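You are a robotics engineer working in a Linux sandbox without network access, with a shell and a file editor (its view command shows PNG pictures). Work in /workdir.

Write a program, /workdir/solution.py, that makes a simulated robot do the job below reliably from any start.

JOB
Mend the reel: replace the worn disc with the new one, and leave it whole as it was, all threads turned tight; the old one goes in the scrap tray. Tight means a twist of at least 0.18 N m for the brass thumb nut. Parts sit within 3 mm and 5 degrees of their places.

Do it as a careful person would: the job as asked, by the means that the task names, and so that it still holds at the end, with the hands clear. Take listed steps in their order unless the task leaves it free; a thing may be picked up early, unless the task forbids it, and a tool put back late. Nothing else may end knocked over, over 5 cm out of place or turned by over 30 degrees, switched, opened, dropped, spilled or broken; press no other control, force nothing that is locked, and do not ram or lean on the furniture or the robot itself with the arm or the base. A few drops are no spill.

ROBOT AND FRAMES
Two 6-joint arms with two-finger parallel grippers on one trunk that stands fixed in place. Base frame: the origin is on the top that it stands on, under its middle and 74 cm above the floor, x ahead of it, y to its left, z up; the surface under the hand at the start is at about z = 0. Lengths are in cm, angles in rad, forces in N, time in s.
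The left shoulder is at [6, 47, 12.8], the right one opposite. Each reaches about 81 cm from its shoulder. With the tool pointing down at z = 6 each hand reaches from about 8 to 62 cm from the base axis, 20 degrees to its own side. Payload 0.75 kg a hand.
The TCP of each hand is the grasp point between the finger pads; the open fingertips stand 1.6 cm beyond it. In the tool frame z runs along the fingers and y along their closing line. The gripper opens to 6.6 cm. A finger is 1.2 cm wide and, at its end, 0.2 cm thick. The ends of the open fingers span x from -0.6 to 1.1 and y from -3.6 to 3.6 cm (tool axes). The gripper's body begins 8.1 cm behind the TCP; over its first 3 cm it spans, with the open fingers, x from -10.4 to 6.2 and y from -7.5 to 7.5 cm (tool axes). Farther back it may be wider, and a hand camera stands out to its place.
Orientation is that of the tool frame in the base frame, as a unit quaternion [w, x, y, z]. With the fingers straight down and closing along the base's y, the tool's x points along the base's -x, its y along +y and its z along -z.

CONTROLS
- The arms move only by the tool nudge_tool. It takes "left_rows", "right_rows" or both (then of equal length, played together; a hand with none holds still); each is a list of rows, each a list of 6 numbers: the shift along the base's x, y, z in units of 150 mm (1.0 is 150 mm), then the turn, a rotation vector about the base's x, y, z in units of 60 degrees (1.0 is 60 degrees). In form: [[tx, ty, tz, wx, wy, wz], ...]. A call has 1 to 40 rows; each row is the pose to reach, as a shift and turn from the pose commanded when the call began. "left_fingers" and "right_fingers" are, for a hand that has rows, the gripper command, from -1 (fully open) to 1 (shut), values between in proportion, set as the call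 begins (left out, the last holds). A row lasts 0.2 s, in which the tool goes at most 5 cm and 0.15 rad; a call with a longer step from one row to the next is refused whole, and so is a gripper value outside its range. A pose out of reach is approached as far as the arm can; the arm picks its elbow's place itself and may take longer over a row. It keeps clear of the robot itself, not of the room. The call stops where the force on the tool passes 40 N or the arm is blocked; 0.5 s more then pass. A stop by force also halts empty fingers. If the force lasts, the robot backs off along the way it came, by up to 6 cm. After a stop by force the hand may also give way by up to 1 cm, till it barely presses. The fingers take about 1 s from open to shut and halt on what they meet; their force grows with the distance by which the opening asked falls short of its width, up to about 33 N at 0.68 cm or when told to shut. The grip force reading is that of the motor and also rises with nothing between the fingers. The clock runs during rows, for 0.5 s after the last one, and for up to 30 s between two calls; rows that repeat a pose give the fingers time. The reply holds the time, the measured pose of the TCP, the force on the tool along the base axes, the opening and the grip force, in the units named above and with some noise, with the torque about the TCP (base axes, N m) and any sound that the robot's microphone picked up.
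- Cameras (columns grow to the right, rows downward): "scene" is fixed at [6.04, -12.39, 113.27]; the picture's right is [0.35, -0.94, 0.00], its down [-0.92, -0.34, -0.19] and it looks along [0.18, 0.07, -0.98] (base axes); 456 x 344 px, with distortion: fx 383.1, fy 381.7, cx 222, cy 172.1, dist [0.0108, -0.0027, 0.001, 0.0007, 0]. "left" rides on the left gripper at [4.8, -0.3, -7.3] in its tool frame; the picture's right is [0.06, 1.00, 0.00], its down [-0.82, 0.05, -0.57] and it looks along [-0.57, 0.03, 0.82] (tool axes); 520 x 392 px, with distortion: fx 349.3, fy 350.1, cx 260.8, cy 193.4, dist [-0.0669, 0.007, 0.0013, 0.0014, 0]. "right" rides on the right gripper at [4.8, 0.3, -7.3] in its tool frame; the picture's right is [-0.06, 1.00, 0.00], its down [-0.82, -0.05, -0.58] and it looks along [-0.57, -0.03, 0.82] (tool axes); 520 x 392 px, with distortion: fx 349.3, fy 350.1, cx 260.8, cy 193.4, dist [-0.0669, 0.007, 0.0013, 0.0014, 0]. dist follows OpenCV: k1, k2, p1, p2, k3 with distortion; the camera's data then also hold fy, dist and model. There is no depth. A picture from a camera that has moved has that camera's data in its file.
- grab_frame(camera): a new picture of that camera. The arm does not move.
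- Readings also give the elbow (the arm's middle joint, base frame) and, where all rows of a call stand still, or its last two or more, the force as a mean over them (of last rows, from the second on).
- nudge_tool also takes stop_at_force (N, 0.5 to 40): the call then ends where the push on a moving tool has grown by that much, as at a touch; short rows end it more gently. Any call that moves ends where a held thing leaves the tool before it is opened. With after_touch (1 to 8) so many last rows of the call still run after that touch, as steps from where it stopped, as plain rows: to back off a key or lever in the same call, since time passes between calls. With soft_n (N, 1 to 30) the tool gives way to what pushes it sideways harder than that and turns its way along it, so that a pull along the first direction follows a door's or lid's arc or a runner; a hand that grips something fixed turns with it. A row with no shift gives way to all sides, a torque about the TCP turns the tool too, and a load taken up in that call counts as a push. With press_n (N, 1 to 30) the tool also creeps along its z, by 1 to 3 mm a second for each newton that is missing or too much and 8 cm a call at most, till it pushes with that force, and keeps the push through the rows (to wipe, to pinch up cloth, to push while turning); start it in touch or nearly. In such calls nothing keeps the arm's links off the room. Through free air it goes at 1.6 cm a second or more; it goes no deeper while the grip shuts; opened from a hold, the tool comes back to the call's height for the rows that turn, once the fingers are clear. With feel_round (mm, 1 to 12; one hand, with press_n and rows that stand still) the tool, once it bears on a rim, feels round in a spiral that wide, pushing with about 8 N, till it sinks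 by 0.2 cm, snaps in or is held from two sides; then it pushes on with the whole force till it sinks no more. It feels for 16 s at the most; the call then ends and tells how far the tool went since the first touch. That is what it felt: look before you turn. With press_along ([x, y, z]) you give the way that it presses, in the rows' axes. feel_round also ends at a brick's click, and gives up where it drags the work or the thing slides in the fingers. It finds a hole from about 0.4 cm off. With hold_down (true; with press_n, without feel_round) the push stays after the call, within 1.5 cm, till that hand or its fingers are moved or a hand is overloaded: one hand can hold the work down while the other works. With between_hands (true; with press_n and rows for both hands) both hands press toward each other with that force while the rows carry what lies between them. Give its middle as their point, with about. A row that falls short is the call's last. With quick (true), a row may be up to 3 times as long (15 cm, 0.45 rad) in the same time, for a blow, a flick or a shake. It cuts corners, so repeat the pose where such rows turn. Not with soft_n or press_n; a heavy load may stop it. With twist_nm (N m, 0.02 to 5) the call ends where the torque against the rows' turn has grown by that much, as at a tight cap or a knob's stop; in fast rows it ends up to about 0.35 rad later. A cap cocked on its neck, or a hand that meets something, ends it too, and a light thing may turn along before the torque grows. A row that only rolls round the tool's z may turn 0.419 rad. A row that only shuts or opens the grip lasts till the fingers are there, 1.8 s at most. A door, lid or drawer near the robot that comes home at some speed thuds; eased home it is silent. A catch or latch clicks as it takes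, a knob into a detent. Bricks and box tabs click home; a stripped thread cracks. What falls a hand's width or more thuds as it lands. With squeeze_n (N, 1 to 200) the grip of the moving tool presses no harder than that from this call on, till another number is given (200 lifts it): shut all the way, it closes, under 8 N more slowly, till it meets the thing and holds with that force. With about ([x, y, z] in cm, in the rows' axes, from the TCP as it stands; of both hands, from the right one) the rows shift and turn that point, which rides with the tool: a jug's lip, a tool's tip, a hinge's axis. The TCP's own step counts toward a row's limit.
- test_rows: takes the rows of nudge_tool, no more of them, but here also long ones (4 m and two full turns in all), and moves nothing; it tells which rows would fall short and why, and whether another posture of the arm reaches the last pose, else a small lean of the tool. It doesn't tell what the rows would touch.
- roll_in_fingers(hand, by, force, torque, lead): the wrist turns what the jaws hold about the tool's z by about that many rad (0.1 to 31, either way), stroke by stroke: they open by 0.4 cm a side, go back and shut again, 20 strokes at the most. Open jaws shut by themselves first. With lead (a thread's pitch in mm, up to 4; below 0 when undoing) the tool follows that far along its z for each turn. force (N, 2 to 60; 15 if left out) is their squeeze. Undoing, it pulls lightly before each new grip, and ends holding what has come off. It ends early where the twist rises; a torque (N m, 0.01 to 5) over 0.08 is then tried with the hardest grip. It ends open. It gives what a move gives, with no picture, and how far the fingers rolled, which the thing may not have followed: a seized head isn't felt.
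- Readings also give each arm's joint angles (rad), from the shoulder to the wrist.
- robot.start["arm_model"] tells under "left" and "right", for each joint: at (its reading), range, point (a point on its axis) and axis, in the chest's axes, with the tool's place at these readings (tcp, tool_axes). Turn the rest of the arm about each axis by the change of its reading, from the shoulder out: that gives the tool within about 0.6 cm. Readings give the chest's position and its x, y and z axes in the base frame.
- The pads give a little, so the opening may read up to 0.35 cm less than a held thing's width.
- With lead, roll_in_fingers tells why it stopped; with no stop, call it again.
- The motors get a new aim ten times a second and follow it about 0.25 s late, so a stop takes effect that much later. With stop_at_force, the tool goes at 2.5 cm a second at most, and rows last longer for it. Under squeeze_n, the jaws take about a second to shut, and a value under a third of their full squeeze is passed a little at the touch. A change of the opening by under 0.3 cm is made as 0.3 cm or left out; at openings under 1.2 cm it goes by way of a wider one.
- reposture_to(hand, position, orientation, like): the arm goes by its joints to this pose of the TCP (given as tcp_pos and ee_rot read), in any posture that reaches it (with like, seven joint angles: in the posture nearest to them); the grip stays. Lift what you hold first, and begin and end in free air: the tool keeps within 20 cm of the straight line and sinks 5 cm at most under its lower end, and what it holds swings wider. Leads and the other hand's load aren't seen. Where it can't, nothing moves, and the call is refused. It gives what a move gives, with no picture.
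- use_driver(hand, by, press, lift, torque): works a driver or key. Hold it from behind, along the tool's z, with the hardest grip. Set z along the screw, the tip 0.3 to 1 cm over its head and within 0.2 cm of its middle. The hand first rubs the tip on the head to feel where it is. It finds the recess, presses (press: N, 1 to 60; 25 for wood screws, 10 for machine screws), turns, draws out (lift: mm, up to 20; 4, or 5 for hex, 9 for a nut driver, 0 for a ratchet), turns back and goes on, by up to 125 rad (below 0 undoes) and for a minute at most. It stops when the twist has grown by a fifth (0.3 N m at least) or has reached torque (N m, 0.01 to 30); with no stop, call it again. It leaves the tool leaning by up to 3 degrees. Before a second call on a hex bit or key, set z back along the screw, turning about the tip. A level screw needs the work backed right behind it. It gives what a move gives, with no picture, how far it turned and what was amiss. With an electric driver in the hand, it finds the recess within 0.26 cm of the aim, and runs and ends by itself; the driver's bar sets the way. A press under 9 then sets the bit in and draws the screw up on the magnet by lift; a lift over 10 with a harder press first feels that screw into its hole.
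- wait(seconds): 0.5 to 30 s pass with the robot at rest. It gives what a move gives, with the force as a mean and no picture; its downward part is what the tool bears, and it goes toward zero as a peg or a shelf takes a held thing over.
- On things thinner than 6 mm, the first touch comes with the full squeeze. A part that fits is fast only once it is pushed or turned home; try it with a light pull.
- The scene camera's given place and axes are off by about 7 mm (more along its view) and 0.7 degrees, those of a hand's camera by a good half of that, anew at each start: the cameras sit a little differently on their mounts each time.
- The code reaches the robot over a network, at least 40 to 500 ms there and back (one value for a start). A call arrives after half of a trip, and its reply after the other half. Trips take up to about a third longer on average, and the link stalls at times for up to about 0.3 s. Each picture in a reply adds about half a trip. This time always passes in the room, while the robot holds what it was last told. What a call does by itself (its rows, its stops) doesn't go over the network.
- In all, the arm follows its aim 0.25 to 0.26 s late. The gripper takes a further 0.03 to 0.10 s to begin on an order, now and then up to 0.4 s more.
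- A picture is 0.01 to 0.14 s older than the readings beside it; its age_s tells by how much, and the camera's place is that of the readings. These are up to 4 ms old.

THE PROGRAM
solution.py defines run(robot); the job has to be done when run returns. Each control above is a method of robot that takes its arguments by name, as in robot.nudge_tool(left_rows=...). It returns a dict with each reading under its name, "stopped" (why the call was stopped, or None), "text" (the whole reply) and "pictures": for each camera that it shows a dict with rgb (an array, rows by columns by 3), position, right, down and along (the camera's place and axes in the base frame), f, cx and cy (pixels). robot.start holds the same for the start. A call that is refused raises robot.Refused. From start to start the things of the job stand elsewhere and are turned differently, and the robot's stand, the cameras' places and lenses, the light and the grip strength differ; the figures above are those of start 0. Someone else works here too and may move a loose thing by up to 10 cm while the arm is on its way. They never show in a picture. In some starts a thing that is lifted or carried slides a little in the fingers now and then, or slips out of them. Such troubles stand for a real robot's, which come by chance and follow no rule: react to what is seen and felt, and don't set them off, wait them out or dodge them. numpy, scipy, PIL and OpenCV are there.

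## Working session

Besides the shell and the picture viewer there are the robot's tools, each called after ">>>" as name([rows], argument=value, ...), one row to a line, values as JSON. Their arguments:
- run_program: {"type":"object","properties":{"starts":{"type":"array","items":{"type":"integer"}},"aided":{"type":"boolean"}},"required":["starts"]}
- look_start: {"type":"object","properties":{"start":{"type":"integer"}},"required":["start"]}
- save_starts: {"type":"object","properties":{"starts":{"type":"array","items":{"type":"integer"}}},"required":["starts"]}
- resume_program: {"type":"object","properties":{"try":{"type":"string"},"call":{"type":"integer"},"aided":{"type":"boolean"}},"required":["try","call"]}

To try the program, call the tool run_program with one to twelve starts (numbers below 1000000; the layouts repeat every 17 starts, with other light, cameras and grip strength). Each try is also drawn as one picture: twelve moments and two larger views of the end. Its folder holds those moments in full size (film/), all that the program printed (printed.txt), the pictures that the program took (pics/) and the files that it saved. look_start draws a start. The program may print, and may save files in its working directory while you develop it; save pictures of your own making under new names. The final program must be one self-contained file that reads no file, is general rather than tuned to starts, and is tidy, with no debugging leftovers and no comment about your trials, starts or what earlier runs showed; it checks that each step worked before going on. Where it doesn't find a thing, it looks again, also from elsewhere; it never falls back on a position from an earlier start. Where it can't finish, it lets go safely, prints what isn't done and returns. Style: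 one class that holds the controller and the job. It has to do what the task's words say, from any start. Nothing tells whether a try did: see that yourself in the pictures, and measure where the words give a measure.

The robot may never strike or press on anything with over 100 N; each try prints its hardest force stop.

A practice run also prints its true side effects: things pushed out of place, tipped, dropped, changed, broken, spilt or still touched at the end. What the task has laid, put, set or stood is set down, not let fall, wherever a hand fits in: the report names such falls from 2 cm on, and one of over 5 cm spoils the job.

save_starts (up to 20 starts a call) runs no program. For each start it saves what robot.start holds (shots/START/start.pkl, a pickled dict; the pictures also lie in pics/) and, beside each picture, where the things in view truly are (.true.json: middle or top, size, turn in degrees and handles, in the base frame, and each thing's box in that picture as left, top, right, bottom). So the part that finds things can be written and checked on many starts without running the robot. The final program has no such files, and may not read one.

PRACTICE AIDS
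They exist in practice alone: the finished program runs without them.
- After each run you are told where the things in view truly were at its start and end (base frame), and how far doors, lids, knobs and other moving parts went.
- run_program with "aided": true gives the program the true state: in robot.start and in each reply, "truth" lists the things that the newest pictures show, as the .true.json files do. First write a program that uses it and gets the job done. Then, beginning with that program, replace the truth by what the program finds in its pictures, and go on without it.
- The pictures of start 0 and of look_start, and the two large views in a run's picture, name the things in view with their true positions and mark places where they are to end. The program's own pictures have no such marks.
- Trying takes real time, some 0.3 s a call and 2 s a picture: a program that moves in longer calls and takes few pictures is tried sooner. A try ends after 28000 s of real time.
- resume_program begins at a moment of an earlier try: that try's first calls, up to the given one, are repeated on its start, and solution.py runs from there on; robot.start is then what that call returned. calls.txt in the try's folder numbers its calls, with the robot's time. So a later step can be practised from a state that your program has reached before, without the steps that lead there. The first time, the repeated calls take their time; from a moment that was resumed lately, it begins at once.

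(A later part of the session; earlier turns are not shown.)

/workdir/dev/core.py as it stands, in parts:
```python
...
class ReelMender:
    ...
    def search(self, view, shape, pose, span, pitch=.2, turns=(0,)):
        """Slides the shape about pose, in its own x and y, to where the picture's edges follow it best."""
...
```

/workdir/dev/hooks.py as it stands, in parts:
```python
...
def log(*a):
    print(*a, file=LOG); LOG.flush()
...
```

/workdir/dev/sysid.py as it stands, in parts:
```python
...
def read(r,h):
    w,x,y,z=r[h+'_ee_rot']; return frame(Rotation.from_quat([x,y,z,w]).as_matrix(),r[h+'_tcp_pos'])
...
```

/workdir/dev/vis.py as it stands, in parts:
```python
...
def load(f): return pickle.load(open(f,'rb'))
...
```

```bash
cd /workdir && cat dev/hooks.py dev/full.py dev/ed.py dev/l.sh dev/ctx.sh dev/calls.py dev/off.py dev/mont.py; ls runs
```

```text
# ======== development only ========
import pickle, traceback, time, functools
np.set_printoptions(precision=2, suppress=True, linewidth=200)
def deg(x): return np.r_[x[:3], np.degrees(x[3:])]
class Recorder:
    def __init__(s, robot):
        s.r = robot; s.start = robot.start; s.Refused = robot.Refused; s.calls = []
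    def __getattr__(s, name):
        def f(**kw):
            try: rep = getattr(s.r, name)(**kw)
            except s.r.Refused as e:
                s.calls.append((name, kw, 'REFUSED ' + str(e))); raise
            s.calls.append((name, kw, rep)); return rep
        return f
LOG = open('log.txt', 'w')
def log(*a):
    print(*a, file=LOG); LOG.flush()
def short(a): return a.name if hasattr(a, 'name') else str(a) if isinstance(a, (str, float, int)) else '.'
class DevMender(ReelMender):
    shots = 0; states = {}
    def n(s): return len(s.robot.calls)
    def state(s, tag, h='right'):
        l = s.now
        log('#%d' % s.n(), tag, '| t', l['t'], 'p', l[h + '_tcp_pos'], 'yaw %.1f' % np.degrees(yaw_of(s.pose(h))), 'F', l[h + '_wrist_force'], 'T', l[h + '_wrist_torque'], 'q6', l[h + '_joint angles'][6], 'w', l[h + '_width'], 'gf', l[h + '_gripper_force'], s.tr(s.arms[h].part))
    def call(s, control, **kw):
        rep = super().call(control, **kw)
        keys = ('t:', 'left', 'right', 'chest', 'taken', 'truth', 'stops so far')
        extra = [l for l in rep['text'].split('\n') if not l.startswith(keys)]
        if extra: log('#%d' % s.n(), '!', control, extra)
        if control == 'grab_frame': s.states[s.n()] = {h: (a.lean, a.mount) for h, a in s.arms.items()}
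        return rep
    def go(s, hand, goal, *a, **kw):
        n = s.n(); super().go(hand, goal, *a, **kw)
        if s.n() > n: log('#%d' % s.n(), '  go', hand[0], goal[:3, 3], 'n', s.n() - n, 'miss', deg(gap(goal, s.pose(hand))))
    def slide(s, hand, goal, *a, **kw):
        n = s.n(); r = super().slide(hand, goal, *a, **kw)
        P = [c[2] for c in s.robot.calls[n:]]
        log('#%d' % s.n(), '  slide', hand[0], goal[:3, 3], 'left %.2f' % r, 'F', s.now[hand + '_wrist_force'], s.tr(s.arms[hand].part))
        log('      ~', ' '.join('%d,%d,%d/%.0f' % (*np.round((p[hand + '_tcp_pos'] - goal[:3, 3]) * 100), p[hand + '_wrist_force'][2]) for p in P))
        return r
    def look(s, hand):
        v = super().look(hand); v.n = s.n(); return v
    def fit(s, view, shape, pose, doubt):
        r = super().fit(view, shape, pose, doubt)
        if getattr(s, 'quiet', 0): return r
        log('#%d' % view.n, '  fit', len(shape), r.pose[:3, 3], 'yaw %.1f' % np.degrees(yaw_of(r.pose)), 'z', np.degrees(r.pose[:2, 2]).round(1), 'm %.2f s %.2f' % (r.match, r.seen))
        im = view.rgb[:, :, ::-1].astype(np.uint8).copy(); T = inv(view.camera) @ r.pose
        uv = s.project(view, apply(T, s.outline(shape, inv(T)[:3, 3])[0]))
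        for (u, v), ok in zip(uv, s.in_sight(view, uv)):
            if ok: im[int(round(v)), int(round(u))] = (0, 255, 0); im[int(round(v)), int(round(u)) + 1] = (0, 255, 0)
        s.shots += 1; cv2.imwrite('fit_%03d_%03d.jpg' % (view.n, s.shots), im, [cv2.IMWRITE_JPEG_QUALITY, 93])
        return r
    def spot(s, view, thing):
        s.quiet = 1
        try: r = super().spot(view, thing)
        finally: s.quiet = 0
        if r[0]: log('#%d' % view.n, '  spot', thing.name, '%.2f' % r[0], r[1][:3, 3])
        return r
    def twist_of_step(s):
        r = super().twist_of_step(); t = s.truth('nut'); s.tw = getattr(s, 'tw', '') + ' %.2f/%d' % (r, t['yaw'] if t else 0); return r
    def tighten(s, height):
        s.tw = ''; r = super().tighten(height); log('#%d' % s.n(), '  tighten %.2f:' % r, s.tw); return r
    def truth(s, name):
        for t in s.now.get('truth', []):
            if t['name'] == name or t['name'].endswith(' ' + name): return t
    def tr(s, part):
        t = part and s.truth(part.name)
        return 'TRUE %s yaw %s tilt %s' % (t['centre'], t['yaw'], t['tilt']) if t else ''
    def in_hand(s, hand):
        v = super().in_hand(hand); H = s.arms[hand].held
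        log('#%d' % s.n(), '  held', H[:3, 3], 'tilt', np.degrees(H[:2, 2]).round(1), s.tr(s.arms[hand].part)); return v
def traced(name):
    def f(s, *a, **kw):
        log('#%d' % s.n(), '>', name, *map(short, a), 't', s.now['t'])
        try: return getattr(ReelMender, name)(s, *a, **kw)
        except (RuntimeError, LookupError) as e:
            if not getattr(e, 'told', 0): log('#%d' % s.n(), '! SETBACK in', name, e); e.told = 1
            raise
    setattr(DevMender, name, f)
for name in 'find sight pick park unscrew screw thread put_on scrap free_hands check'.split():
    if hasattr(ReelMender, name): traced(name)
def run(robot):
    rec = Recorder(robot); m = DevMender(rec)
    try: script(m)
    except Exception: log(traceback.format_exc()); raise
    finally:
        pickle.dump((rec.start, rec.calls, m.arms, m.states), open('rec.pkl', 'wb'))
def script(m): m.run()
import re
class Ed:
    def __init__(s,f='/workdir/dev/core.py'): s.f=f; s.s=open(f).read()
    def rep(s,a,b):
        assert s.s.count(a)==1,(s.s.count(a),a); s.s=s.s.replace(a,b)
    def method(s,name,new):
        m=re.search(r'    def %s\(self.*?(?=\n    def |\n    # ----|\n    @static|\n\ndef |\Z)'%name,s.s,re.S); assert m,name
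        s.s=s.s[:m.start()]+(new.strip('\n')+'\n' if new else '')+s.s[m.end()+(0 if new else 1):]
    def save(s): open(s.f,'w').write(s.s)
#!/bin/bash
# show the log of the newest run
d=$(ls -d /workdir/runs/*_start${1:-*} | sort | tail -1); echo $d; sed 's/  */ /g; s/\[ /[/g; s/ \]/]/g' $d/log.txt
#!/bin/bash
# context of the first setback(s): run dir, lines before, lines after, count
sed 's/  */ /g; s/\[ /[/g; s/ \]/]/g; s/TRUE//' $1/log.txt | grep -m${4:-1} -B${2:-8} -A${3:-6} "SETB" | cut -c1-210
import pickle,numpy as np,sys
sys.path.insert(0,'/workdir/dev')
from core import *
np.set_printoptions(precision=2,suppress=True,linewidth=200)
st,calls,*_=pickle.load(open(sys.argv[1]+'/rec.pkl','rb'))
h=sys.argv[4] if len(sys.argv)>4 else 'right'
for n in range(int(sys.argv[2]),min(len(calls),int(sys.argv[3]))+1):
    name,kw,r=calls[n-1]
    a={k.replace(h+'_',''):(str(np.array(v[-1])*([15]*3+[60]*3)),len(v)) if k.endswith('rows') else v for k,v in kw.items()}
    if isinstance(r,str): print(n,name,a,r); continue
    ex=[l for l in r['text'].split('\n') if not l.startswith(('t:','left','right','truth','chest','taken'))]
    if h+'_tcp_pos' not in r: print(n,name); continue
    print(n,name[:5],' '.join(f'{k}={v}' for k,v in a.items()),'|',r['t'],r[h+'_tcp_pos'],'F',r[h+'_wrist_force'],'Tz',r[h+'_wrist_torque'][2],'w',r[h+'_width'],'gf',r[h+'_gripper_force'],'q6',r[h+'_joint angles'][6],*ex)
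import pickle,sys,numpy as np,cv2
sys.path.insert(0,'/workdir/dev')
from core import *
from mont import mont
np.set_printoptions(precision=2,suppress=True,linewidth=200)
class Off(ReelMender):
    def __init__(s,run):
        s.st,s.calls,arms,*rest=pickle.load(open(run+"/rec.pkl","rb")); s.states=rest[0] if rest else {}
        super().__init__(Data(start=s.st,Refused=Exception))
        for h in arms: s.arms[h].mount=arms[h].mount; s.arms[h].lean=arms[h].lean
    def at(s,n):
        for c in s.calls[:n]:
            if not isinstance(c[2],str): s.now.update(c[2])
        for h,(l,mo) in s.states.get(n,{}).items(): s.arms[h].lean=l
        h=s.calls[n-1][1]["camera"]; v=s.view_of(s.calls[n-1][2]['pictures'][h],h); v.n=n; return v
    def truth(s,name):
        for t in s.now.get('truth', []):
            if t['name'] == name: return t
    def draw(s,v,shape,pose,scale=1,gain=1.3,box=None):
        im=cv2.resize(np.clip(v.rgb[:,:,::-1]*gain,0,255).astype(np.uint8),None,fx=scale,fy=scale,interpolation=cv2.INTER_CUBIC)
        T=inv(v.camera)@pose; uv=s.project(v,apply(T,s.outline(shape,inv(T)[:3,3],.2)[0]))
        for p in uv[s.in_sight(v,uv)]: cv2.circle(im,tuple(((p+.5)*scale-.5).round().astype(int)),1,(0,255,0),-1)
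        if box:
            c=((s.project(v,apply(T,[box[:3]]))[0]+.5)*scale).astype(int); r=box[3]
            im=cv2.copyMakeBorder(im,r,r,r,r,0)[c[1]:c[1]+2*r,c[0]:c[0]+2*r]
        return im[::-1,::-1].copy()
def refine(data,model,G,keys,rounds=5,doubt=(1,1,1,.05,.05,.05)):
    """data: list of Data(m,v,pose)"""
    for outer in range(rounds):
        A=np.diag(np.full(len(keys),1/.2**2)); b=np.zeros(len(keys)); S=model(Data(**G)); M=[]
        for d in data:
            m,v=d.m,d.v; r=m.fit(v,S,d.pose,doubt); d.pose=r.pose; M.append(r.match); T=inv(v.camera)@r.pose; eye=inv(T)[:3,3]
            def allpts(S):
                pc=[(p,t,np.full(len(p),k)) for k,s in enumerate(S) for p,t in m.solid_edges(s,eye,.3)]
                return list(map(np.concatenate,zip(*pc)))
            P,D,I=allpts(S); ok=np.ones(len(P),bool)
            for k,s in enumerate(S):
                if 'h' not in s[-1]: ok&=(I==k)|~m.hides(s,eye,P)
            uv,n=m.normals(v,T,P,D); ok&=m.in_sight(v,uv); uv,n=uv[ok],n[ok]; L=5 if outer<2 else 3
            of,st=m.edges(v,uv,n,L); c=(np.minimum(st,.15)**.7*np.exp(-1.4*(of/L)**2)).argmax(1)[:,None]
            o=np.take_along_axis(of,c,1)[:,0]; w=np.minimum(np.take_along_axis(st,c,1)[:,0]/.05,1)/(1+(o/(L/3))**2)
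            Jp=np.stack([((m.project(v,apply(T@twist(e),P[ok]))-uv)*n).sum(1)/1e-4 for e in np.eye(6)*1e-4],1)
            try: Jg=np.stack([((m.project(v,apply(T,allpts(model(Data(**{**G,k:G[k]+1e-5})))[0][ok]))-uv)*n).sum(1)/1e-5 for k in keys],1)
            except IndexError: continue
            Hpp=Jp.T@(Jp*w[:,None])+np.diag(1/np.square(doubt)); Hpg=Jp.T@(Jg*w[:,None]); K=np.linalg.solve(Hpp,Hpg)
            A+=Jg.T@(Jg*w[:,None])-Hpg.T@K; b+=Jg.T@(w*o)-K.T@(Jp.T@(w*o))
        for k,x in zip(keys,np.linalg.solve(A,b)): G[k]=round(float(G[k]+x),3)
    print(G,'match %.2f'%np.mean(M)); return model(Data(**G))
import sys, cv2, numpy as np
def mont(files,out,cols=3,scale=1.0,rot=False,label=True,crop=None,gain=1.0):
    ims=[]
    for f in files:
        im=cv2.imread(f) if isinstance(f,str) else f
        if crop: im=im[crop[1]:crop[3],crop[0]:crop[2]]
        if rot: im=im[::-1,::-1].copy()
        if gain!=1: im=np.clip(im*gain,0,255).astype(np.uint8)
        if scale!=1: im=cv2.resize(im,None,fx=scale,fy=scale,interpolation=cv2.INTER_CUBIC if scale>1 else cv2.INTER_AREA)
        im=im.copy()
        if label and isinstance(f,str): cv2.putText(im,'/'.join(f.split('/')[-2:]).replace('.png',''),(4,14),0,0.45,(0,255,255),1)
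        ims.append(im)
    H=max(i.shape[0] for i in ims);W=max(i.shape[1] for i in ims)
    ims=[cv2.copyMakeBorder(i,0,H-i.shape[0],0,W-i.shape[1],0) for i in ims]
    while len(ims)%cols: ims.append(np.zeros_like(ims[0]))
    cv2.imwrite(out,np.vstack([np.hstack(ims[i:i+cols]) for i in range(0,len(ims),cols)]))
if __name__=='__main__':
    import argparse
    a=argparse.ArgumentParser();a.add_argument('files',nargs='+');a.add_argument('-o',default='viz/m.png');a.add_argument('-c',type=int,default=3);a.add_argument('-s',type=float,default=1);a.add_argument('-r',action='store_true');a.add_argument('-g',type=float,default=1);a.add_argument('--crop',type=int,nargs=4)
    a=a.parse_args();mont(a.files,a.o,a.c,a.s,a.r,crop=a.crop,gain=a.g)
002_start0
003_start0
003_start1
003_start2
003_start9
004_start0
005_start0
006_start0
007_start0
008_start0
009_start0
010_start0
010_start104
011_start0
011_start1
011_start10
011_start11
011_start12
011_start13
011_start16
011_start3
011_start4
011_start6
011_start7
011_start9
012_start0
012_start7
013_start0
013_start7
014_start0
014_start1
014_start2
014_start3
014_start4
014_start5
015_start2
015_start3
016_start10
016_start11
016_start12
016_start13
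016_start14
016_start15
016_start2
016_start3
016_start6
016_start7
016_start8
016_start9
```

View /workdir/start0/pics/000_scene.png

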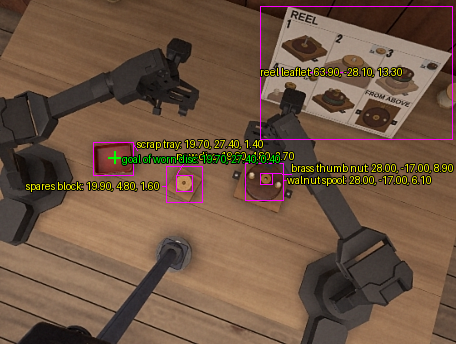

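```bash
cd /workdir && sed 's/  */ /g; s/\[ /[/g; s/ \]/]/g' runs/016_start11/log.txt | grep -v "~" | head -50 | cut -c1-170; for s in 7 9 10 14; do echo == $s; dev/ctx.sh runs/016_start$s 5 3 1; done
```

```text
#1 go l [39.64 47.1 33.] n 1 miss [0.04 0.03 0.15 0.11 -0.23 -0.]
#2 go r [30.79 -40.74 33.] n 1 miss [0.11 -0.03 0.07 0. -0.57 0.]
#3 go r [17. -30. 32.] n 1 miss [-0.11 0.07 -0.33 -0.13 1.02 0.39]
#9 go l [17. 11. 32.] n 1 miss [0.03 0.18 -0.07 -1.23 1.02 -0.13]
#15 go l [17. 29. 32.] n 1 miss [-0.08 0.06 -0.38 0.55 -0.28 -0.16]
#17 go r [17. -9. 32.] n 1 miss [-0.32 -0.13 0.45 0.83 0.08 0.]
#18 > find reel . t 25.4
#8 spot reel 0.69 [29.61 -38.73 0.19]
#18 > find new disc . t 25.4
#18 spot new disc 0.96 [16.45 -15.41 0.72]
#18 > find scrap tray . t 25.4
#14 spot scrap tray 1.07 [27.8 12.58 0.]
#16 spot scrap tray 0.62 [27.31 15.11 0.]
#18 > sight right reel t 25.4
#20 go r [25.11 -38.73 19.99] n 1 miss [0.39 0.13 -0.45 -0.92 -0.46 -0.69]
#21 go r [25.11 -38.73 19.99] n 1 miss [0.09 0.08 0.11 0.46 0.11 -0.23]
#22 fit 20 [28.33 -38.17 0.43] yaw 140.4 z [-0.2 0.] m 0.58 s 0.77
#23 go r [26.75 -38.16 14.21] n 1 miss [-0.14 0. 0.05 0.06 -0.23 0.23]
#24 fit 8 [29.33 -38.63 0.5] yaw -170.1 z [-0.5 0.4] m 0.57 s 0.70
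#24 fit 8 [29.14 -38.55 4.11] yaw -144.3 z [0. 0.] m 0.52 s 0.93
#24 > unscrew t 43.5
#24 > sight right reel t 43.5
#26 go r [24.71 -38.54 20.28] n 1 miss [0.13 0.1 -0.04 -0.04 0.06 -0.11]
#27 fit 20 [28.18 -38.24 0.24] yaw -170.8 z [0.4 0.8] m 0.58 s 0.83
#28 go r [26.82 -37.95 14.07] n 1 miss [-0.01 -0.08 0.02 -0.18 -0.09 -0.24]
#29 fit 8 [29.27 -38.3 0.51] yaw -171.1 z [-0.7 0.1] m 0.55 s 0.71
#29 > find reel . t 49.8
#29 spot reel 0.56 [28.6 -38.01 -0.17]
#29 ! SETBACK in sight the reel was not where it had been
#29 > free_hands t 49.8
#29 > unscrew t 49.8
#29 > sight right reel t 49.8
#31 go r [24.1 -38.01 19.63] n 1 miss [0.06 0.12 0.16 0.3 -0.05 0.45]
#32 fit 20 [28.87 -38.26 -0.21] yaw 1.9 z [-1.7 2.5] m 0.95 s 0.85
#33 go r [26.77 -37.39 13.46] n 1 miss [-0.2 -0.03 -0.24 -0.26 0.01 -0.22]
#34 fit 8 [28.3 -37.4 -0.18] yaw 2.5 z [0.6 0.4] m 0.81 s 0.71
#38 go r [28.45 -37.32 10.48] n 2 miss [-0.02 -0.08 -0.02 -0.16 0.45 -0.1]
#46 go r [28.45 -37.32 10.58] n 2 miss [0.01 -0.12 0.03 -0.1 -0.12 -0.18]
#53 go r [28.45 -37.32 10.68] n 1 miss [-0.06 -0.01 0.01 -0.13 0.16 0.27]
#89 go r [28.56 -37.28 13.4] n 1 miss [-0.15 -0.07 -0.31 -0.34 0.36 -0.33]
#90 > park right t 179.8
#91 go r [34. -20. 13.] n 1 miss [-0.07 0.21 0.22 1.21 -1.01 0.26]
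#92 go r [34. -20. 8.] n 1 miss [0.09 -0.08 -0.02 0.32 -0.25 0.65]
#93 fit 2 [34.15 -19.92 5.84] yaw -0.7 z [1.1 -0.6] m 0.98 s 1.00
#93 fit 2 [34.16 -19.92 5.83] yaw -0.7 z [1.1 -0.6] m 0.98 s 1.00
#93 fit 2 [34.16 -19.92 5.83] yaw -0.7 z [1. -0.6] m 0.96 s 1.00
#93 fit 2 [33.87 -19.88 6.19] yaw -0.7 z [0.4 -1.2] m 0.69 s 1.00
#93 held [-0.25 0.02 2.18] tilt [-0.9 -0.9] TRUE [33.8, -19.8, 7.0] yaw -60.0 tilt 0
#94 go r [33.75 -20.02 3.98] n 1 miss [-0.1 -0.08 -0.05 -0.38 0.12 -0.01]
#104 slide r [33.75 -20.02 0.88] left 1.08 F [0.0, 0.6, 2.5] TRUE [33.7, -20.0, 0.9] yaw -60.0 tilt 1
== 7
#260 fit 10 [22.7 4.32 -0.16] yaw 1.2 z [-0.1 0.2] m 0.94 s 1.00
#262 go r [21.18 4.37 8.84] n 2 miss [-0.01 0.08 0.01 -0.11 -0.29 -0.01]
#263 fit 10 [24.46 3.75 -0.29] yaw 111.0 z [-0.1 -0.1] m 0.46 s 0.95
#263 > find spool . t 381.4
#263 spot spool 0.66 [29.63 9.52 -0.33]
#263 ! SETBACK in sight the spool was not where it had been
#263 > free_hands t 381.4
#263 > put_on spool t 381.4
#263 > pick left spool t 381.4
== 9
#206 fit 2 [24.7 1.44 -0.47] yaw -0.6 z [-0.2 -0.] m 0.25 s 1.00
#206 > find worn disc . t 404.5
#208 go l [23.79 1.27 12.6] n 2 miss [-0.09 0.03 -0.04 0.23 0.23 -0.01]
#209 go l [17. 11. 32.] n 1 miss [-0.12 0.64 -0.69 -0.67 0.2 -0.56]
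#210 spot worn disc 0.69 [31.49 7.86 -1.83]
#210 ! SETBACK in sight the worn disc was not where it had been
#210 > free_hands t 412.9
#212 > scrap t 418.1
#212 > sight left scrap tray t 418.1
== 10
#21 fit 20 [22.21 -20.49 -0.73] yaw 89.6 z [-0.2 -0.7] m 0.58 s 0.76
#22 go r [20.64 -20.74 13.06] n 1 miss [0.19 -0.1 0.14 0.23 -0.28 -0.11]
#23 fit 8 [23.27 -20.09 -0.6] yaw 3.9 z [1.1 1.] m 0.50 s 0.61
#23 > find reel . t 43.9
#23 spot reel 0.42 [22.18 -20.57 -0.05]
#23 ! SETBACK in sight the reel was not where it had been
#23 > free_hands t 43.9
#24 go r [20.45 -20.64 33.] n 1 miss [-0.14 -0.14 -0.16 -0.35 -0. -0.11]
#25 go r [17. -30. 32.] n 1 miss [-0.24 -0.01 -0.08 0.13 -0.23 0.71]
== 14
#373 fit 4 [14.15 -26.31 -0.29] yaw 0.0 z [0.1 -0.] m 0.82 s 1.00
#374 go r [14.18 -26.31 5.52] n 1 miss [0.09 0.12 -0. -0.38 0.12 0.01]
#375 fit 4 [13.41 -25.69 -0.37] yaw 0.0 z [0. 0.] m 0.23 s 1.00
#375 > find nut . t 536.7
#375 spot nut 0.78 [12.47 -20.51 -0.08]
#375 ! SETBACK in sight the nut was not where it had been
#375 > free_hands t 536.7
#375 > put_on nut t 536.7
#375 > pick right nut t 536.7
```

```bash
cd /workdir && dev/ctx.sh runs/016_start13 42 4 1 | cut -c1-260
```

```text
 ~ 2,-1,124/2 2,-1,95/2 2,1,91/12 2,1,92/6
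#310 > check right spool t 507.5
#317 slide r [28.09 -26.75 11.52] left 0.00 F [0.0, 0.3, -3.1] 
 ~ -32,-38,-291/-3 -4,-11,-233/-3 6,-2,-176/-3 6,-1,-117/-3 -5,-4,-61/-3 -2,4,6/-3
#318 go r [28.07 -26.71 13.] n 1 miss [-0.26 -0.22 -0.3 -0.7 0.79 0.02]
#320 go r [27.76 -26.74 13.48] n 1 miss [-0.15 -0.11 -0.23 -0.4 0.45 -0.24]
#321 fit 16 [27.74 -26.67 0.02] yaw 2.5 z [0. -0.3] m 0.82 s 0.67
#321 fit 10 [27.73 -26.77 3.64] yaw 1.9 z [0.1 -0.] m 0.79 s 0.85
#321 > put_on nut t 521.1
#321 > pick right nut t 521.1
#321 > sight right nut t 521.1
#323 go r [6.96 -25.09 12.6] n 1 miss [0.01 -0.29 -0.22 0.97 1.72 0.19]
#324 go r [6.96 -25.09 11.75] n 1 miss [-0.1 0.12 -0.08 -0.3 -0.05 0.22]
#325 fit 4 [9.88 -25.12 -0.19] yaw 0.1 z [0.1 0.] m 0.86 s 1.00
#326 go r [9.9 -25.12 5.61] n 1 miss [-0.06 0.08 0.05 0.19 -0.18 -0.12]
#327 fit 4 [9.99 -25.14 -0.14] yaw 0.1 z [-0. 0.1] m 0.77 s 1.00
#329 go r [9.98 -25.14 3.86] n 1 miss [0.01 0.02 0.06 0.01 -0.22 -0.]
#333 go r [9.98 -25.14 1.86] n 4 miss [0.07 0.14 0.07 0.24 -0.22 0.11]
#338 slide r [9.91 -25.29 3.79] left 0.00 F [-0.2, -1.1, -4.2]  [10.3, -25.7, 2.8] yaw -68.0 tilt 0
 ~ 1,-17,-148/-4 2,-13,-99/-4 3,-13,-52/-3 3,-5,-7/-4
#338 > thread nut t 549.1
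#339 go r [9.94 -25.34 13.] n 1 miss [-0.01 -0.21 0.12 -0. -0.12 -0.11]
#340 go r [27.67 -26.91 13.] n 1 miss [0.38 -0.42 -0.19 -1.24 -1.26 0.02]
#341 go r [27.67 -26.91 12.4] n 1 miss [-0.1 -0.05 -0.21 -0.33 0.34 -0.46]
#342 fit 2 [27.81 -26.88 10.81] yaw 0.7 z [1.1 0.1] m 0.94 s 1.00
#342 fit 2 [27.82 -26.88 10.81] yaw 0.7 z [1. 0.2] m 0.94 s 1.00
#342 fit 2 [27.84 -26.88 10.79] yaw 0.7 z [0.7 0.2] m 0.92 s 1.00
#342 fit 2 [27.69 -26.86 10.95] yaw 0.7 z [0.8 1.] m 0.65 s 1.00
#342 held [-0.03 -0.03 1.8] tilt [-1.5 0.4]  [27.9, -27.1, 11.7] yaw -67.0 tilt 0
#342 fit 16 [27.83 -26.73 0.02] yaw 2.4 z [-0.5 -0.2] m 0.90 s 0.45
#346 go r [27.69 -26.74 12.27] n 4 miss [0.02 -0.05 0.05 -0.11 -0.01 0.34]
#355 slide r [27.69 -26.74 9.67] left 1.01 F [0.2, 1.6, -0.2]  [28.1, -27.0, 9.8] yaw -62.0 tilt 11
 ~ -3,1,241/2 0,1,216/1 -6,-2,187/2 -7,-5,163/1 2,2,135/1 0,3,118/2 5,2,102/6 6,2,101/10 4,0,101/-0
#355 > check right nut t 573.6
#362 slide r [27.73 -26.74 13.68] left 0.00 F [0.3, -0.2, -2.9] 
 ~ -26,-17,-268/-3 6,-5,-204/-4 8,-3,-147/-3 6,-5,-89/-3 11,3,-20/-3 0,-6,39/-3
#365 go r [27.72 -26.77 13.52] n 2 miss [0.01 0.03 -0.02 -0.12 0.1 -0.12]
#366 fit 20 [27.68 -26.77 -0.] yaw 2.4 z [0.1 0.1] m 0.78 s 0.68
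#366 fit 10 [27.69 -26.76 3.61] yaw 1.8 z [0.3 0.1] m 0.79 s 0.85
#366 fit 4 [27.39 -26.69 7.76] yaw 0.4 z [-0.2 0.] m 0.58 s 1.00
#366 > screw t 587.4
#372 go r [27.7 -26.76 10.] n 4 miss [0.03 0.08 0.03 0.14 -0.15 0.23]
#373 ! SETBACK in screw the fingers missed the nut
#373 > free_hands t 604.7
#375 go r [27.61 -26.71 13.] n 1 miss [-0.08 0.03 0.07 0.11 0.01 -0.12]
#377 > find nut t 614.2
#378 go r [17. -30. 32.] n 1 miss [-0.39 -0.57 -0.33 0.43 0.22 0.88]
```

```bash
cd /workdir && for d in runs/016_start* runs/015_start* runs/014_start*; do echo "== $d"; sed 's/  */ /g; s/\[ /[/g; s/ \]/]/g; s/TRUE//' $d/log.txt | awk '/> thread nut/{f=1} /> check right nut/{f=0} /> screw/{f=0} f' | grep -E "slide|held" | cut -c1-150 | head -8; done
```

```text
== runs/016_start10
#400 held [0.04 -0.02 2.07] tilt [-2. 0.2]  [22.9, -22.1, 11.3] yaw -79.0 tilt 0
#413 slide r [22.23 -21.23 9.98] left 1.04 F [0.4, -0.4, -2.2]  [23.0, -22.0, 9.6] yaw -77.0 tilt 0
== runs/016_start11
== runs/016_start12
#421 held [0.05 -0.03 2.23] tilt [-1.4 0.9]  [28.0, -27.1, 11.5] yaw -67.0 tilt 1
#432 slide r [28.14 -27.4 10.09] left 0.92 F [0.6, 2.8, 3.8]  [28.0, -27.0, 9.6] yaw -62.0 tilt 0
== runs/016_start13
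#342 held [-0.03 -0.03 1.8] tilt [-1.5 0.4]  [27.9, -27.1, 11.7] yaw -67.0 tilt 0
#355 slide r [27.69 -26.74 9.67] left 1.01 F [0.2, 1.6, -0.2]  [28.1, -27.0, 9.8] yaw -62.0 tilt 11
== runs/016_start14
#395 held [0.09 -0.02 2.12] tilt [-3.3 0.6]  [27.8, -37.0, 11.2] yaw -53.0 tilt 2
#407 slide r [28.13 -37.43 9.89] left 0.86 F [4.5, 4.5, 0.4]  [28.0, -37.0, 9.6] yaw -52.0 tilt 0
#410 slide r [28.13 -37.43 11.69] left 0.00 F [-0.8, 0.0, -3.1]  [28.0, -37.3, 10.7] yaw -52.0 tilt 1
#417 slide r [28.13 -37.43 9.89] left 1.01 F [1.1, 1.1, 0.3]  [28.0, -37.0, 9.6] yaw -53.0 tilt 0
#420 slide r [28.13 -37.43 11.69] left 0.00 F [-0.1, 1.7, -3.6]  [27.9, -37.2, 10.7] yaw -52.0 tilt 0
#428 slide r [28.13 -37.43 9.89] left 1.14 F [3.3, 4.9, -4.0]  [28.0, -37.0, 9.6] yaw -54.0 tilt 0
== runs/016_start15
#434 held [0.01 -0.01 1.82] tilt [-1.3 -0.2]  [23.0, -32.0, 11.4] yaw -63.0 tilt 0
#445 slide r [23.03 -32.14 9.7] left 0.83 F [1.9, 1.3, 3.3]  [23.0, -32.0, 9.6] yaw -63.0 tilt 0
== runs/016_start2
#376 held [-0.22 -0.01 2.02] tilt [-0.8 0.1]  [23.0, -32.1, 11.4] yaw -62.0 tilt 0
#386 slide r [22.53 -32.04 9.86] left 0.88 F [0.4, -0.7, -1.6]  [23.0, -32.0, 9.6] yaw -61.0 tilt 0
== runs/016_start3
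#477 held [-0.04 0.02 1.91] tilt [-1.4 -0.9]  [12.9, -22.2, 11.4] yaw -98.0 tilt 1
#486 slide r [12.85 -22.26 9.99] left 0.89 F [1.0, 4.6, 3.0]  [13.0, -22.0, 9.6] yaw -98.0 tilt 0
#489 slide r [12.85 -22.26 11.79] left 0.00 F [-1.0, -2.7, -2.5]  [12.9, -22.2, 10.7] yaw -98.0 tilt 1
#496 slide r [12.85 -22.26 9.99] left 1.00 F [0.8, 2.7, -5.1]  [13.0, -22.0, 9.6] yaw -96.0 tilt 0
#498 slide r [12.85 -22.26 11.79] left 0.00 F [-1.6, -2.3, -3.6]  [12.9, -22.3, 10.3] yaw -96.0 tilt 1
#505 slide r [12.85 -22.26 9.99] left 1.03 F [-0.4, 4.7, -5.5]  [13.0, -22.0, 9.6] yaw -96.0 tilt 0
#507 slide r [12.85 -22.26 11.79] left 0.00 F [-1.2, -1.0, -2.9]  [13.0, -22.4, 10.4] yaw -96.0 tilt 1
#513 slide r [12.85 -22.26 9.99] left 1.12 F [1.3, 1.4, -2.6]  [13.0, -22.0, 9.6] yaw -96.0 tilt 0
== runs/016_start6
#393 held [0.04 -0.02 1.84] tilt [-1.8 0.8]  [28.3, -26.9, 11.5] yaw -63.0 tilt 0
#404 slide r [27.84 -27.01 9.71] left 0.88 F [0.1, 0.7, -3.7]  [28.0, -27.0, 9.6] yaw -62.0 tilt 0
== runs/016_start7
#388 held [0.16 -0.02 2.25] tilt [-1.8 0.5]  [23.0, -32.0, 11.2] yaw -79.0 tilt 1
#399 slide r [23.2 -31.75 10.14] left 0.96 F [-0.8, 0.2, -0.1]  [23.0, -32.0, 9.6] yaw -83.0 tilt 0
#402 slide r [23.2 -31.75 11.94] left 0.00 F [-0.6, 0.7, -2.8]  [23.0, -32.2, 10.8] yaw -83.0 tilt 1
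#409 slide r [23.2 -31.75 10.14] left 1.22 F [1.3, 5.5, 0.6]  [23.0, -32.0, 9.6] yaw -83.0 tilt 0
#411 slide r [23.2 -31.75 11.94] left 0.00 F [0.4, 0.0, -3.6]  [22.9, -32.4, 10.2] yaw -83.0 tilt 1
#417 slide r [23.2 -31.75 10.14] left 1.24 F [-0.9, 0.7, -3.2]  [23.0, -32.0, 9.6] yaw -84.0 tilt 0
#419 slide r [23.2 -31.75 11.94] left 0.00 F [-1.2, 0.5, -2.9]  [23.0, -32.2, 10.2] yaw -83.0 tilt 0
#424 slide r [23.2 -31.75 10.14] left 1.50 F [4.0, 2.9, -4.5]  [23.0, -32.0, 9.6] yaw -84.0 tilt 0
== runs/016_start8
#332 held [-0.1 0.01 2.14] tilt [-1. -0.4]  [28.0, -36.8, 11.3] yaw -46.0 tilt 1
#347 slide r [27.74 -36.69 10.] left 0.87 F [-0.4, 0.4, 5.1]  [28.0, -37.0, 9.6] yaw -46.0 tilt 0
== runs/016_start9
#411 held [-0.11 -0.02 2.15] tilt [-0.8 0.7]  [13.1, -26.9, 11.2] yaw -89.0 tilt 1
#424 slide r [12.7 -26.94 9.94] left 0.84 F [-0.8, 0.9, 6.1]  [13.0, -27.0, 9.6] yaw -89.0 tilt 0
== runs/015_start2
== runs/015_start3
== runs/014_start0
#381 held [-0.1 0. 2.04] tilt [0.3 -0.2]  [28.2, -17.2, 11.1] yaw -78.0 tilt 0
#393 slide r [27.5 -16.73 10.09] left 1.03 F [1.4, 3.3, 0.4]  [28.0, -17.0, 9.6] yaw -77.0 tilt 0
== runs/014_start1
#356 held [0.07 -0.01 2.18] tilt [1.7 -0.4]  [7.9, -21.9, 11.4] yaw -120.0 tilt 1
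#371 slide r [8.36 -21.45 9.88] left 0.73 F [-0.3, -0.1, 0.0]  [7.7, -21.9, 9.7] yaw -121.0 tilt 2
== runs/014_start2
#383 held [-0.13 -0.02 2.41] tilt [4.3 0.]  [22.8, -32.3, 11.3] yaw -64.0 tilt 0
#398 slide r [22.64 -32.04 10.24] left 0.59 F [0.7, -0.4, 4.4]  [22.6, -32.1, 9.7] yaw -64.0 tilt 1
== runs/014_start3
#407 held [-0.1 -0.01 2.24] tilt [2.1 -0.1]  [13.0, -21.7, 11.3] yaw -91.0 tilt 0
#418 slide r [12.74 -22.11 10.34] left 0.72 F [-0.6, 0.8, 1.2]  [12.6, -22.0, 9.7] yaw -91.0 tilt 0
== runs/014_start4
#371 held [0.17 0.01 1.91] tilt [-1.4 -0.3]  [12.8, -27.1, 11.2] yaw -99.0 tilt 1
#382 slide r [12.65 -27.2 9.8] left 1.20 F [0.8, 2.0, 3.2]  [13.0, -27.0, 9.6] yaw -102.0 tilt 0
== runs/014_start5
#307 held [0.16 -0.02 1.97] tilt [-1.1 0.7]  [27.9, -37.1, 11.3] yaw -57.0 tilt 1
#320 slide r [28.11 -36.94 9.86] left 0.93 F [-0.5, 0.5, 6.0]  [28.0, -37.0, 9.6] yaw -57.0 tilt 0
```

```bash
cd /workdir && cat > dev/t.py <<'E'
import pickle,glob,re,numpy as np
np.set_printoptions(precision=2,suppress=True,linewidth=200)
for d in sorted(glob.glob('runs/016_start*'))+sorted(glob.glob('runs/014_start*')):
    L=open(d+'/log.txt').read()
    m=re.search(r'#(\d+) > thread nut.*?#(\d+)   held.*?#(\d+)   go r.*?#(\d+)   slide r (\[.*?\])',L,re.S)
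    if not m: continue
    a,h,g,s=map(int,m.groups()[:4]); goal=np.fromstring(m.group(5)[1:-1],sep=' ')
    st,calls,*_=pickle.load(open(d+'/rec.pkl','rb'))
    def tr(n,name):
        for t in calls[n-1][2].get('truth',[]):
            if name in t['name']: return t
    reel=np.array(tr(h,'spool')['centre'])
    out=[]
    for n in [h]+list(range(g,s+1)):
        t=tr(n,'nut'); 
        if not t or t['name'].endswith('spool'): t=[t for t in calls[n-1][2]['truth'] if t['name'].endswith(' nut')][0]
        c=np.array(t['centre']); p=np.array(calls[n-1][2]['right_tcp_pos'])
        out.append((c[2],*(c-reel)[:2],*(p-goal)[:2]))
    o=np.array(out); k=(o[:,0]>9.95); k[0]=False
    print(d[5:], 'true',o[k,1:3].mean(0),'read',o[k,3:5].mean(0),'err',(o[k,1:3]-o[k,3:5]).mean(0),'at look',o[0,1:3]-o[0,3:5],'last',(o[k,1:3]-o[k,3:5])[-2:].mean(0))
E
python dev/t.py
```

```text
Traceback (most recent call last):
  File "/workdir/dev/t.py", line 17, in <module>
    c=np.array(t['centre']); p=np.array(calls[n-1][2]['right_tcp_pos'])
                                        ~~~~~~~~~~~~~^^^^^^^^^^^^^^^^^
KeyError: 'right_tcp_pos'
```

```bash
cd /workdir && python - <<'E'
s=open('dev/t.py').read()
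s=s.replace("p=np.array(calls[n-1][2]['right_tcp_pos'])","p=np.array((calls[n-1][2] if 'right_tcp_pos' in calls[n-1][2] else calls[n-2][2])['right_tcp_pos'])")
open('dev/t.py','w').write(s)
E
python dev/t.py
```

```text
016_start10 true [-0.08  0.02] read [-0.    0.02] err [-0.08  0.  ] at look [-0.1   0.01] last [-0.06  0.02]
016_start12 true [-0.08  0.02] read [0.02 0.  ] err [-0.1   0.02] at look [-0.07 -0.03] last [-0.12  0.01]
016_start13 true [-0.11 -0.01] read [-0.02  0.01] err [-0.09 -0.02] at look [-0.08  0.02] last [-0.11 -0.02]
016_start14 true [-0.03  0.01] read [0.02 0.03] err [-0.05 -0.02] at look [-0.13 -0.01] last [-0.08 -0.03]
016_start15 true [0.07 0.  ] read [-0.   -0.03] err [0.07 0.03] at look [0.04 0.06] last [0.05 0.04]
016_start2 true [-0.2  0. ] read [-0.03 -0.03] err [-0.17  0.03] at look [-0.19  0.02] last [-0.19  0.02]
016_start3 true [nan nan] read [nan nan] err [nan nan] at look [0.03 0.01] last [nan nan]
016_start6 true [-0.07  0.02] read [-0.02 -0.04] err [-0.05  0.05] at look [-0.07  0.  ] last [-0.05  0.04]
016_start7 true [-0.04 -0.04] read [ 0.03 -0.  ] err [-0.07 -0.04] at look [-0.09 -0.04] last [-0.07 -0.06]
016_start8 true [-0.03  0.  ] read [ 0.04 -0.01] err [-0.07  0.01] at look [-0.03  0.01] last [-0.1  -0.02]
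016_start9 true [-0.11  0.07] read [0.   0.04] err [-0.12  0.03] at look [-0.09  0.04] last [-0.12  0.01]
014_start0 true [-0.21 -0.03] read [-0.06  0.02] err [-0.16 -0.05] at look [-0.17 -0.08] last [-0.16 -0.07]
014_start1 true [-0.33  0.04] read [-0.01 -0.03] err [-0.31  0.07] at look [-0.37  0.07] last [-0.3  0.1]
014_start2 true [-0.46  0.  ] read [ 0.   -0.01] err [-0.46  0.01] at look [-0.45  0.03] last [-0.49  0.  ]
014_start3 true [-0.37  0.01] read [-0.01  0.02] err [-0.37 -0.  ] at look [-0.39  0.04] last [-0.35 -0.03]
014_start4 true [-0.08 -0.08] read [ 0.   -0.04] err [-0.08 -0.05] at look [-0.11 -0.04] last [-0.09 -0.07]
014_start5 true [0. 0.] read [0.   0.03] err [ 0.   -0.03] at look [-0.06 -0.02] last [ 0.01 -0.02]/workdir/dev/t.py:20: RuntimeWarning: Mean of empty slice.
  print(d[5:], 'true',o[k,1:3].mean(0),'read',o[k,3:5].mean(0),'err',(o[k,1:3]-o[k,3:5]).mean(0),'at look',o[0,1:3]-o[0,3:5],'last',(o[k,1:3]-o[k,3:5])[-2:].mean(0))
numpy/_core/_methods.py:136: RuntimeWarning: invalid value encountered in divide
  ret = um.true_divide(
```

```bash
cd /workdir && ls runs/016_start13/fit_342* runs/016_start13/fit_366*; python dev/mont.py $(ls runs/016_start13/fit_342* | sed -n '1p;5p') $(ls runs/016_start7/fit_388* | sed -n '1p;5p') -o viz/m.png -c 2 -s 1.4 -r
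```

```text
runs/016_start13/fit_342_044.jpg
runs/016_start13/fit_342_045.jpg
runs/016_start13/fit_342_046.jpg
runs/016_start13/fit_342_047.jpg
runs/016_start13/fit_342_048.jpg
runs/016_start13/fit_366_049.jpg
runs/016_start13/fit_366_050.jpg
runs/016_start13/fit_366_051.jpg
```

View /workdir/viz/m.png

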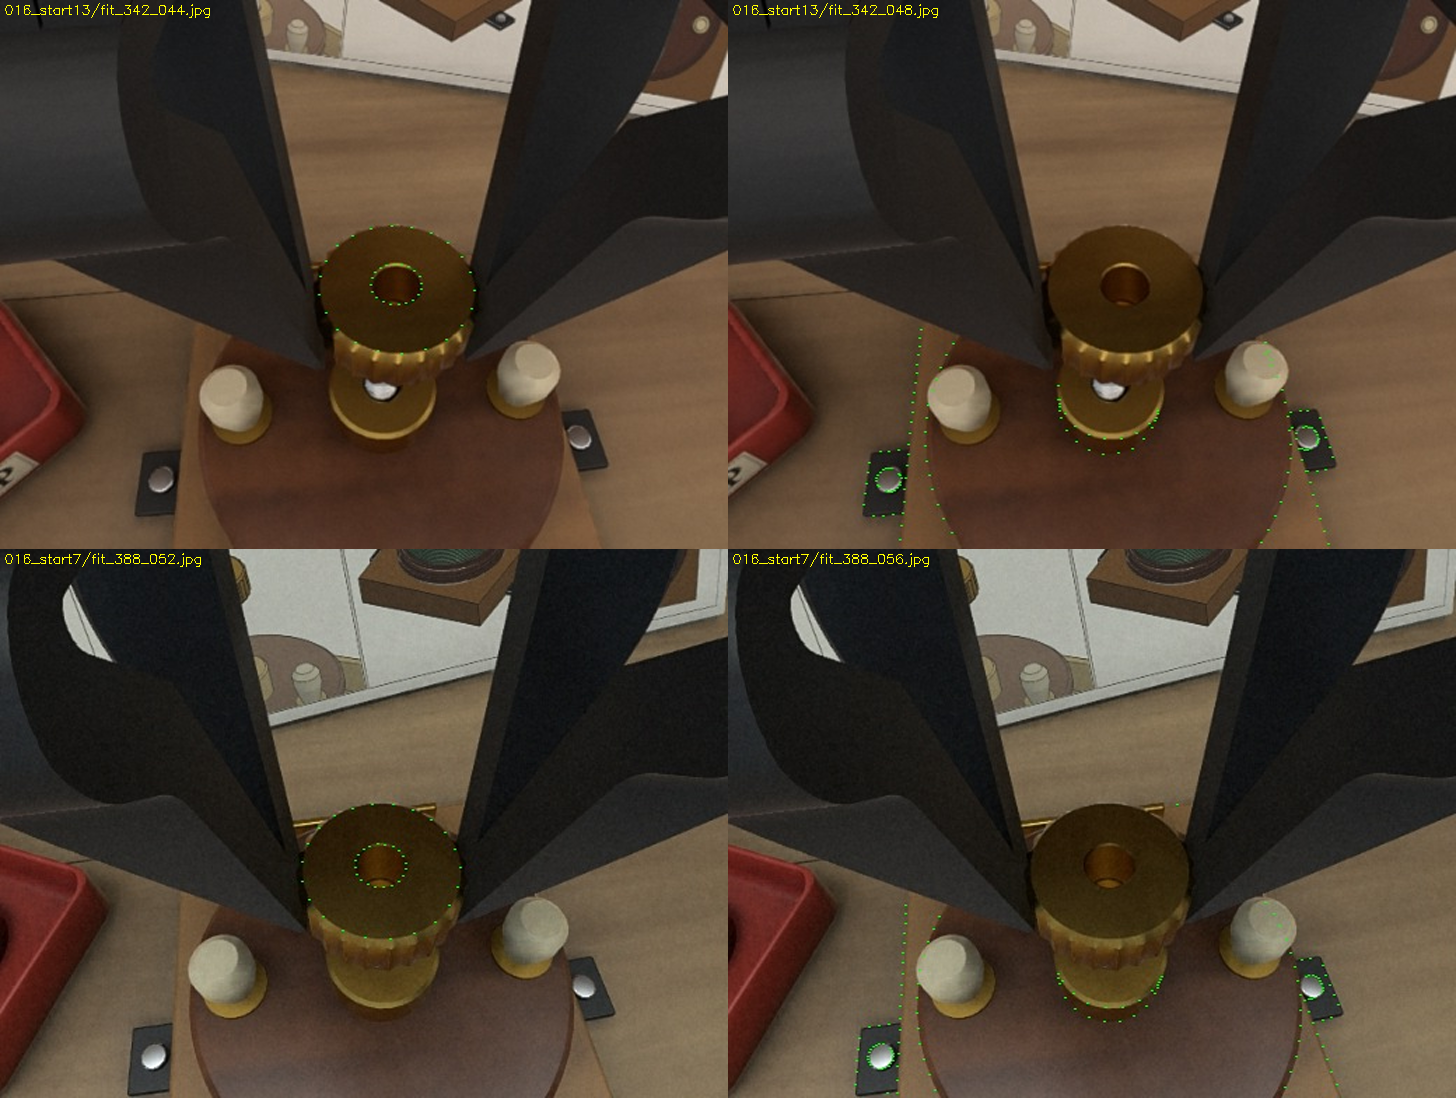

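```bash
cd /workdir && cat > dev/tt.py <<'E'
import pickle,sys,numpy as np
st,calls,*_=pickle.load(open(sys.argv[1]+'/rec.pkl','rb'))
for n in range(int(sys.argv[3]),int(sys.argv[4])+1):
    name,kw,r=calls[n-1]
    if isinstance(r,str): continue
    t=[t for t in r.get('truth',[]) if t['name'].endswith(sys.argv[2])]
    h=sys.argv[5] if len(sys.argv)>5 else 'right'
    rows=kw.get(h+'_rows')
    print(n,name[:5],np.round(np.array(rows[-1])*([15]*3+[60]*3),2) if rows else '',r.get(h+'_tcp_pos'),r.get(h+'_wrist_force'),r.get(h+'_width'),r.get(h+'_gripper_force'),[(x['centre'],x['yaw'],x['tilt']) for x in t])
E
python dev/tt.py runs/016_start13 " nut" 346 358; python dev/tt.py runs/016_start2 " nut" 380 388; python - <<'E'
import pickle
st,calls,*_=pickle.load(open('/workdir/runs/016_start13/rec.pkl','rb'))
print(calls[354][2]['truth'])
E
```

```text
346 nudge [-0.03 -0.    0.08  0.12  0.1  -0.35] [27.67, -26.69, 12.22] [2.2, 2.2, -0.5] 2.85 33.2 [([27.8, -27.0, 11.3], -68.0, 1)]
347 nudge [-0.1  -0.15 -0.64 -0.52  0.49  0.09] [27.66, -26.73, 12.08] [-0.1, -0.4, 1.6] 2.85 32.9 [([27.8, -27.0, 11.2], -68.0, 1)]
348 nudge [ 0.02 -0.01 -0.25  0.   -0.01  0.13] [27.69, -26.73, 11.83] [1.1, 1.0, 0.8] 2.85 33.1 [([27.8, -27.0, 11.0], -68.0, 1)]
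349 nudge [ 0.   -0.01 -0.25 -0.05 -0.01  0.13] [27.63, -26.76, 11.54] [0.0, 1.4, 1.7] 2.85 32.8 [([27.8, -27.0, 10.7], -68.0, 1)]
350 nudge [ 0.04  0.01 -0.25 -0.04  0.04  0.09] [27.62, -26.79, 11.3] [0.2, 1.0, 1.3] 2.85 33.2 [([27.7, -27.1, 10.4], -68.0, 1)]
351 nudge [ 0.05  0.03 -0.25 -0.04  0.04 -0.  ] [27.71, -26.72, 11.02] [0.0, 0.9, 1.3] 2.85 32.8 [([27.8, -27.0, 10.1], -68.0, 1)]
352 nudge [-0.01 -0.02 -0.25 -0.04  0.04 -0.  ] [27.69, -26.71, 10.85] [-0.2, 1.0, 2.5] 2.85 33.1 [([27.8, -27.0, 10.0], -68.0, 1)]
353 nudge [ 0.   -0.02 -0.25 -0.04  0.04 -0.  ] [27.74, -26.72, 10.69] [-1.3, -0.2, 5.5] 2.85 32.9 [([28.1, -27.0, 9.8], -63.0, 12)]
354 nudge [-0.03 -0.02 -0.25 -0.05  0.04  0.04] [27.75, -26.72, 10.68] [-0.3, -0.9, 10.3] 2.85 33.2 [([28.1, -27.0, 9.8], -63.0, 12)]
355 nudge [ 0.09  0.08  0.67  0.32 -0.33  0.04] [27.73, -26.74, 10.68] [0.2, 1.6, -0.2] 2.85 32.7 [([28.1, -27.0, 9.8], -62.0, 11)]
356 nudge [0. 0. 0. 0. 0. 0.] [27.66, -26.81, 10.71] [-0.2, -1.1, -0.1] 4.05 0.1 [([42.5, -30.0, 0.9], -134.0, 180)]
357 nudge [ 0.18  0.18  0.99  0.52 -0.59  0.05] [27.47, -26.91, 11.0] [-1.0, -0.3, -3.1] 4.05 0.1 [([42.5, -30.0, 0.9], -134.0, 180)]
358 nudge [ 0.18  0.12  0.6   0.18 -0.28  0.05] [27.79, -26.79, 11.64] [0.0, -1.2, -3.5] 4.05 0.1 [([42.5, -30.0, 0.9], -134.0, 180)]
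380 nudge [ 0.04  0.03 -0.25  0.08 -0.03 -0.  ] [22.54, -32.05, 11.63] [-1.0, 1.0, 1.0] 2.87 33.3 [([22.8, -32.1, 10.6], -62.0, 1)]
381 nudge [-0.01  0.01 -0.25  0.08 -0.08 -0.  ] [22.51, -32.08, 11.35] [-0.3, 1.7, 1.2] 2.87 33.1 [([22.8, -32.1, 10.3], -62.0, 1)]
382 nudge [ 0.01  0.03 -0.25  0.12 -0.08 -0.  ] [22.52, -32.04, 10.99] [-0.7, -0.6, 0.4] 2.87 33.2 [([22.8, -32.1, 9.9], -62.0, 1)]
383 nudge [ 0.01  0.   -0.25 -0.06  0.06  0.04] [22.49, -32.04, 10.96] [-0.8, 0.7, 1.8] 2.87 32.6 [([22.8, -32.1, 9.9], -62.0, 1)]
384 nudge [ 0.03  0.   -0.25 -0.06  0.01  0.04] [22.58, -32.02, 10.75] [1.7, 1.7, 1.6] 2.86 33.3 [([23.0, -32.0, 9.6], -61.0, 0)]
385 nudge [-0.03 -0.01 -0.25 -0.11  0.1   0.04] [22.58, -32.02, 10.74] [-0.9, -1.7, 11.7] 2.86 33.0 [([23.0, -32.0, 9.6], -61.0, 0)]
386 nudge [ 0.09  0.08  0.72  0.3  -0.35 -0.06] [22.58, -32.01, 10.75] [0.4, -0.7, -1.6] 2.86 33.5 [([23.0, -32.0, 9.6], -61.0, 0)]
387 nudge [0. 0. 0. 0. 0. 0.] [22.49, -32.1, 10.75] [-0.1, 1.2, -0.9] 4.06 0.0 [([23.0, -32.0, 9.6], -60.0, 0)]
388 nudge [ 0.2   0.18  0.93  0.63 -0.66 -0.12] [22.55, -32.07, 11.27] [-0.5, 2.4, -2.9] 4.06 0.0 [([23.0, -32.0, 9.6], -60.0, 0)]
[{'name': 'new disc', 'centre': [27.9, -27.1, 4.3], 'size': [4.8, 4.8, 0.9], 'yaw': -126.0, 'tilt': 0, 'foot_top_z': [3.8, 4.7]}, {'name': 'walnut spool', 'centre': [27.9, -27.0, 6.1], 'size': [10.4, 10.4, 5.0], 'yaw': -91.0, 'tilt': 0, 'foot_top_z': [3.6, 8.6]}, {'name': 'brass thumb nut', 'centre': [28.1, -27.0, 9.8], 'size': [3.0, 3.0, 1.8], 'yaw': -62.0, 'tilt': 11, 'foot_top_z': [8.5, 11.1]}, {'name': 'scrap', 'top': [30.3, -8.6, 0.4], 'size': [10.4, 8.4], 'yaw': -47.0}, {'name': 'scrap tray', 'centre': [30.3, -8.6, 1.4], 'size': [11.0, 9.0, 2.8], 'yaw': -47.0, 'tilt': 0, 'foot_top_z': [0.0, 2.8]}, {'name': 'spares block',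 'centre': [15.3, -5.3, 1.6], 'size': [8.0, 8.0, 3.2], 'yaw': -125.0, 'tilt': 0, 'foot_top_z': [0.0, 3.2]}, {'name': 'reel leaflet', 'centre': [62.0, -37.1, 13.3], 'size': [42.0, 19.3, 26.5], 'yaw': -110.0, 'tilt': 0, 'foot_top_z': [0.0, 26.5]}]
```

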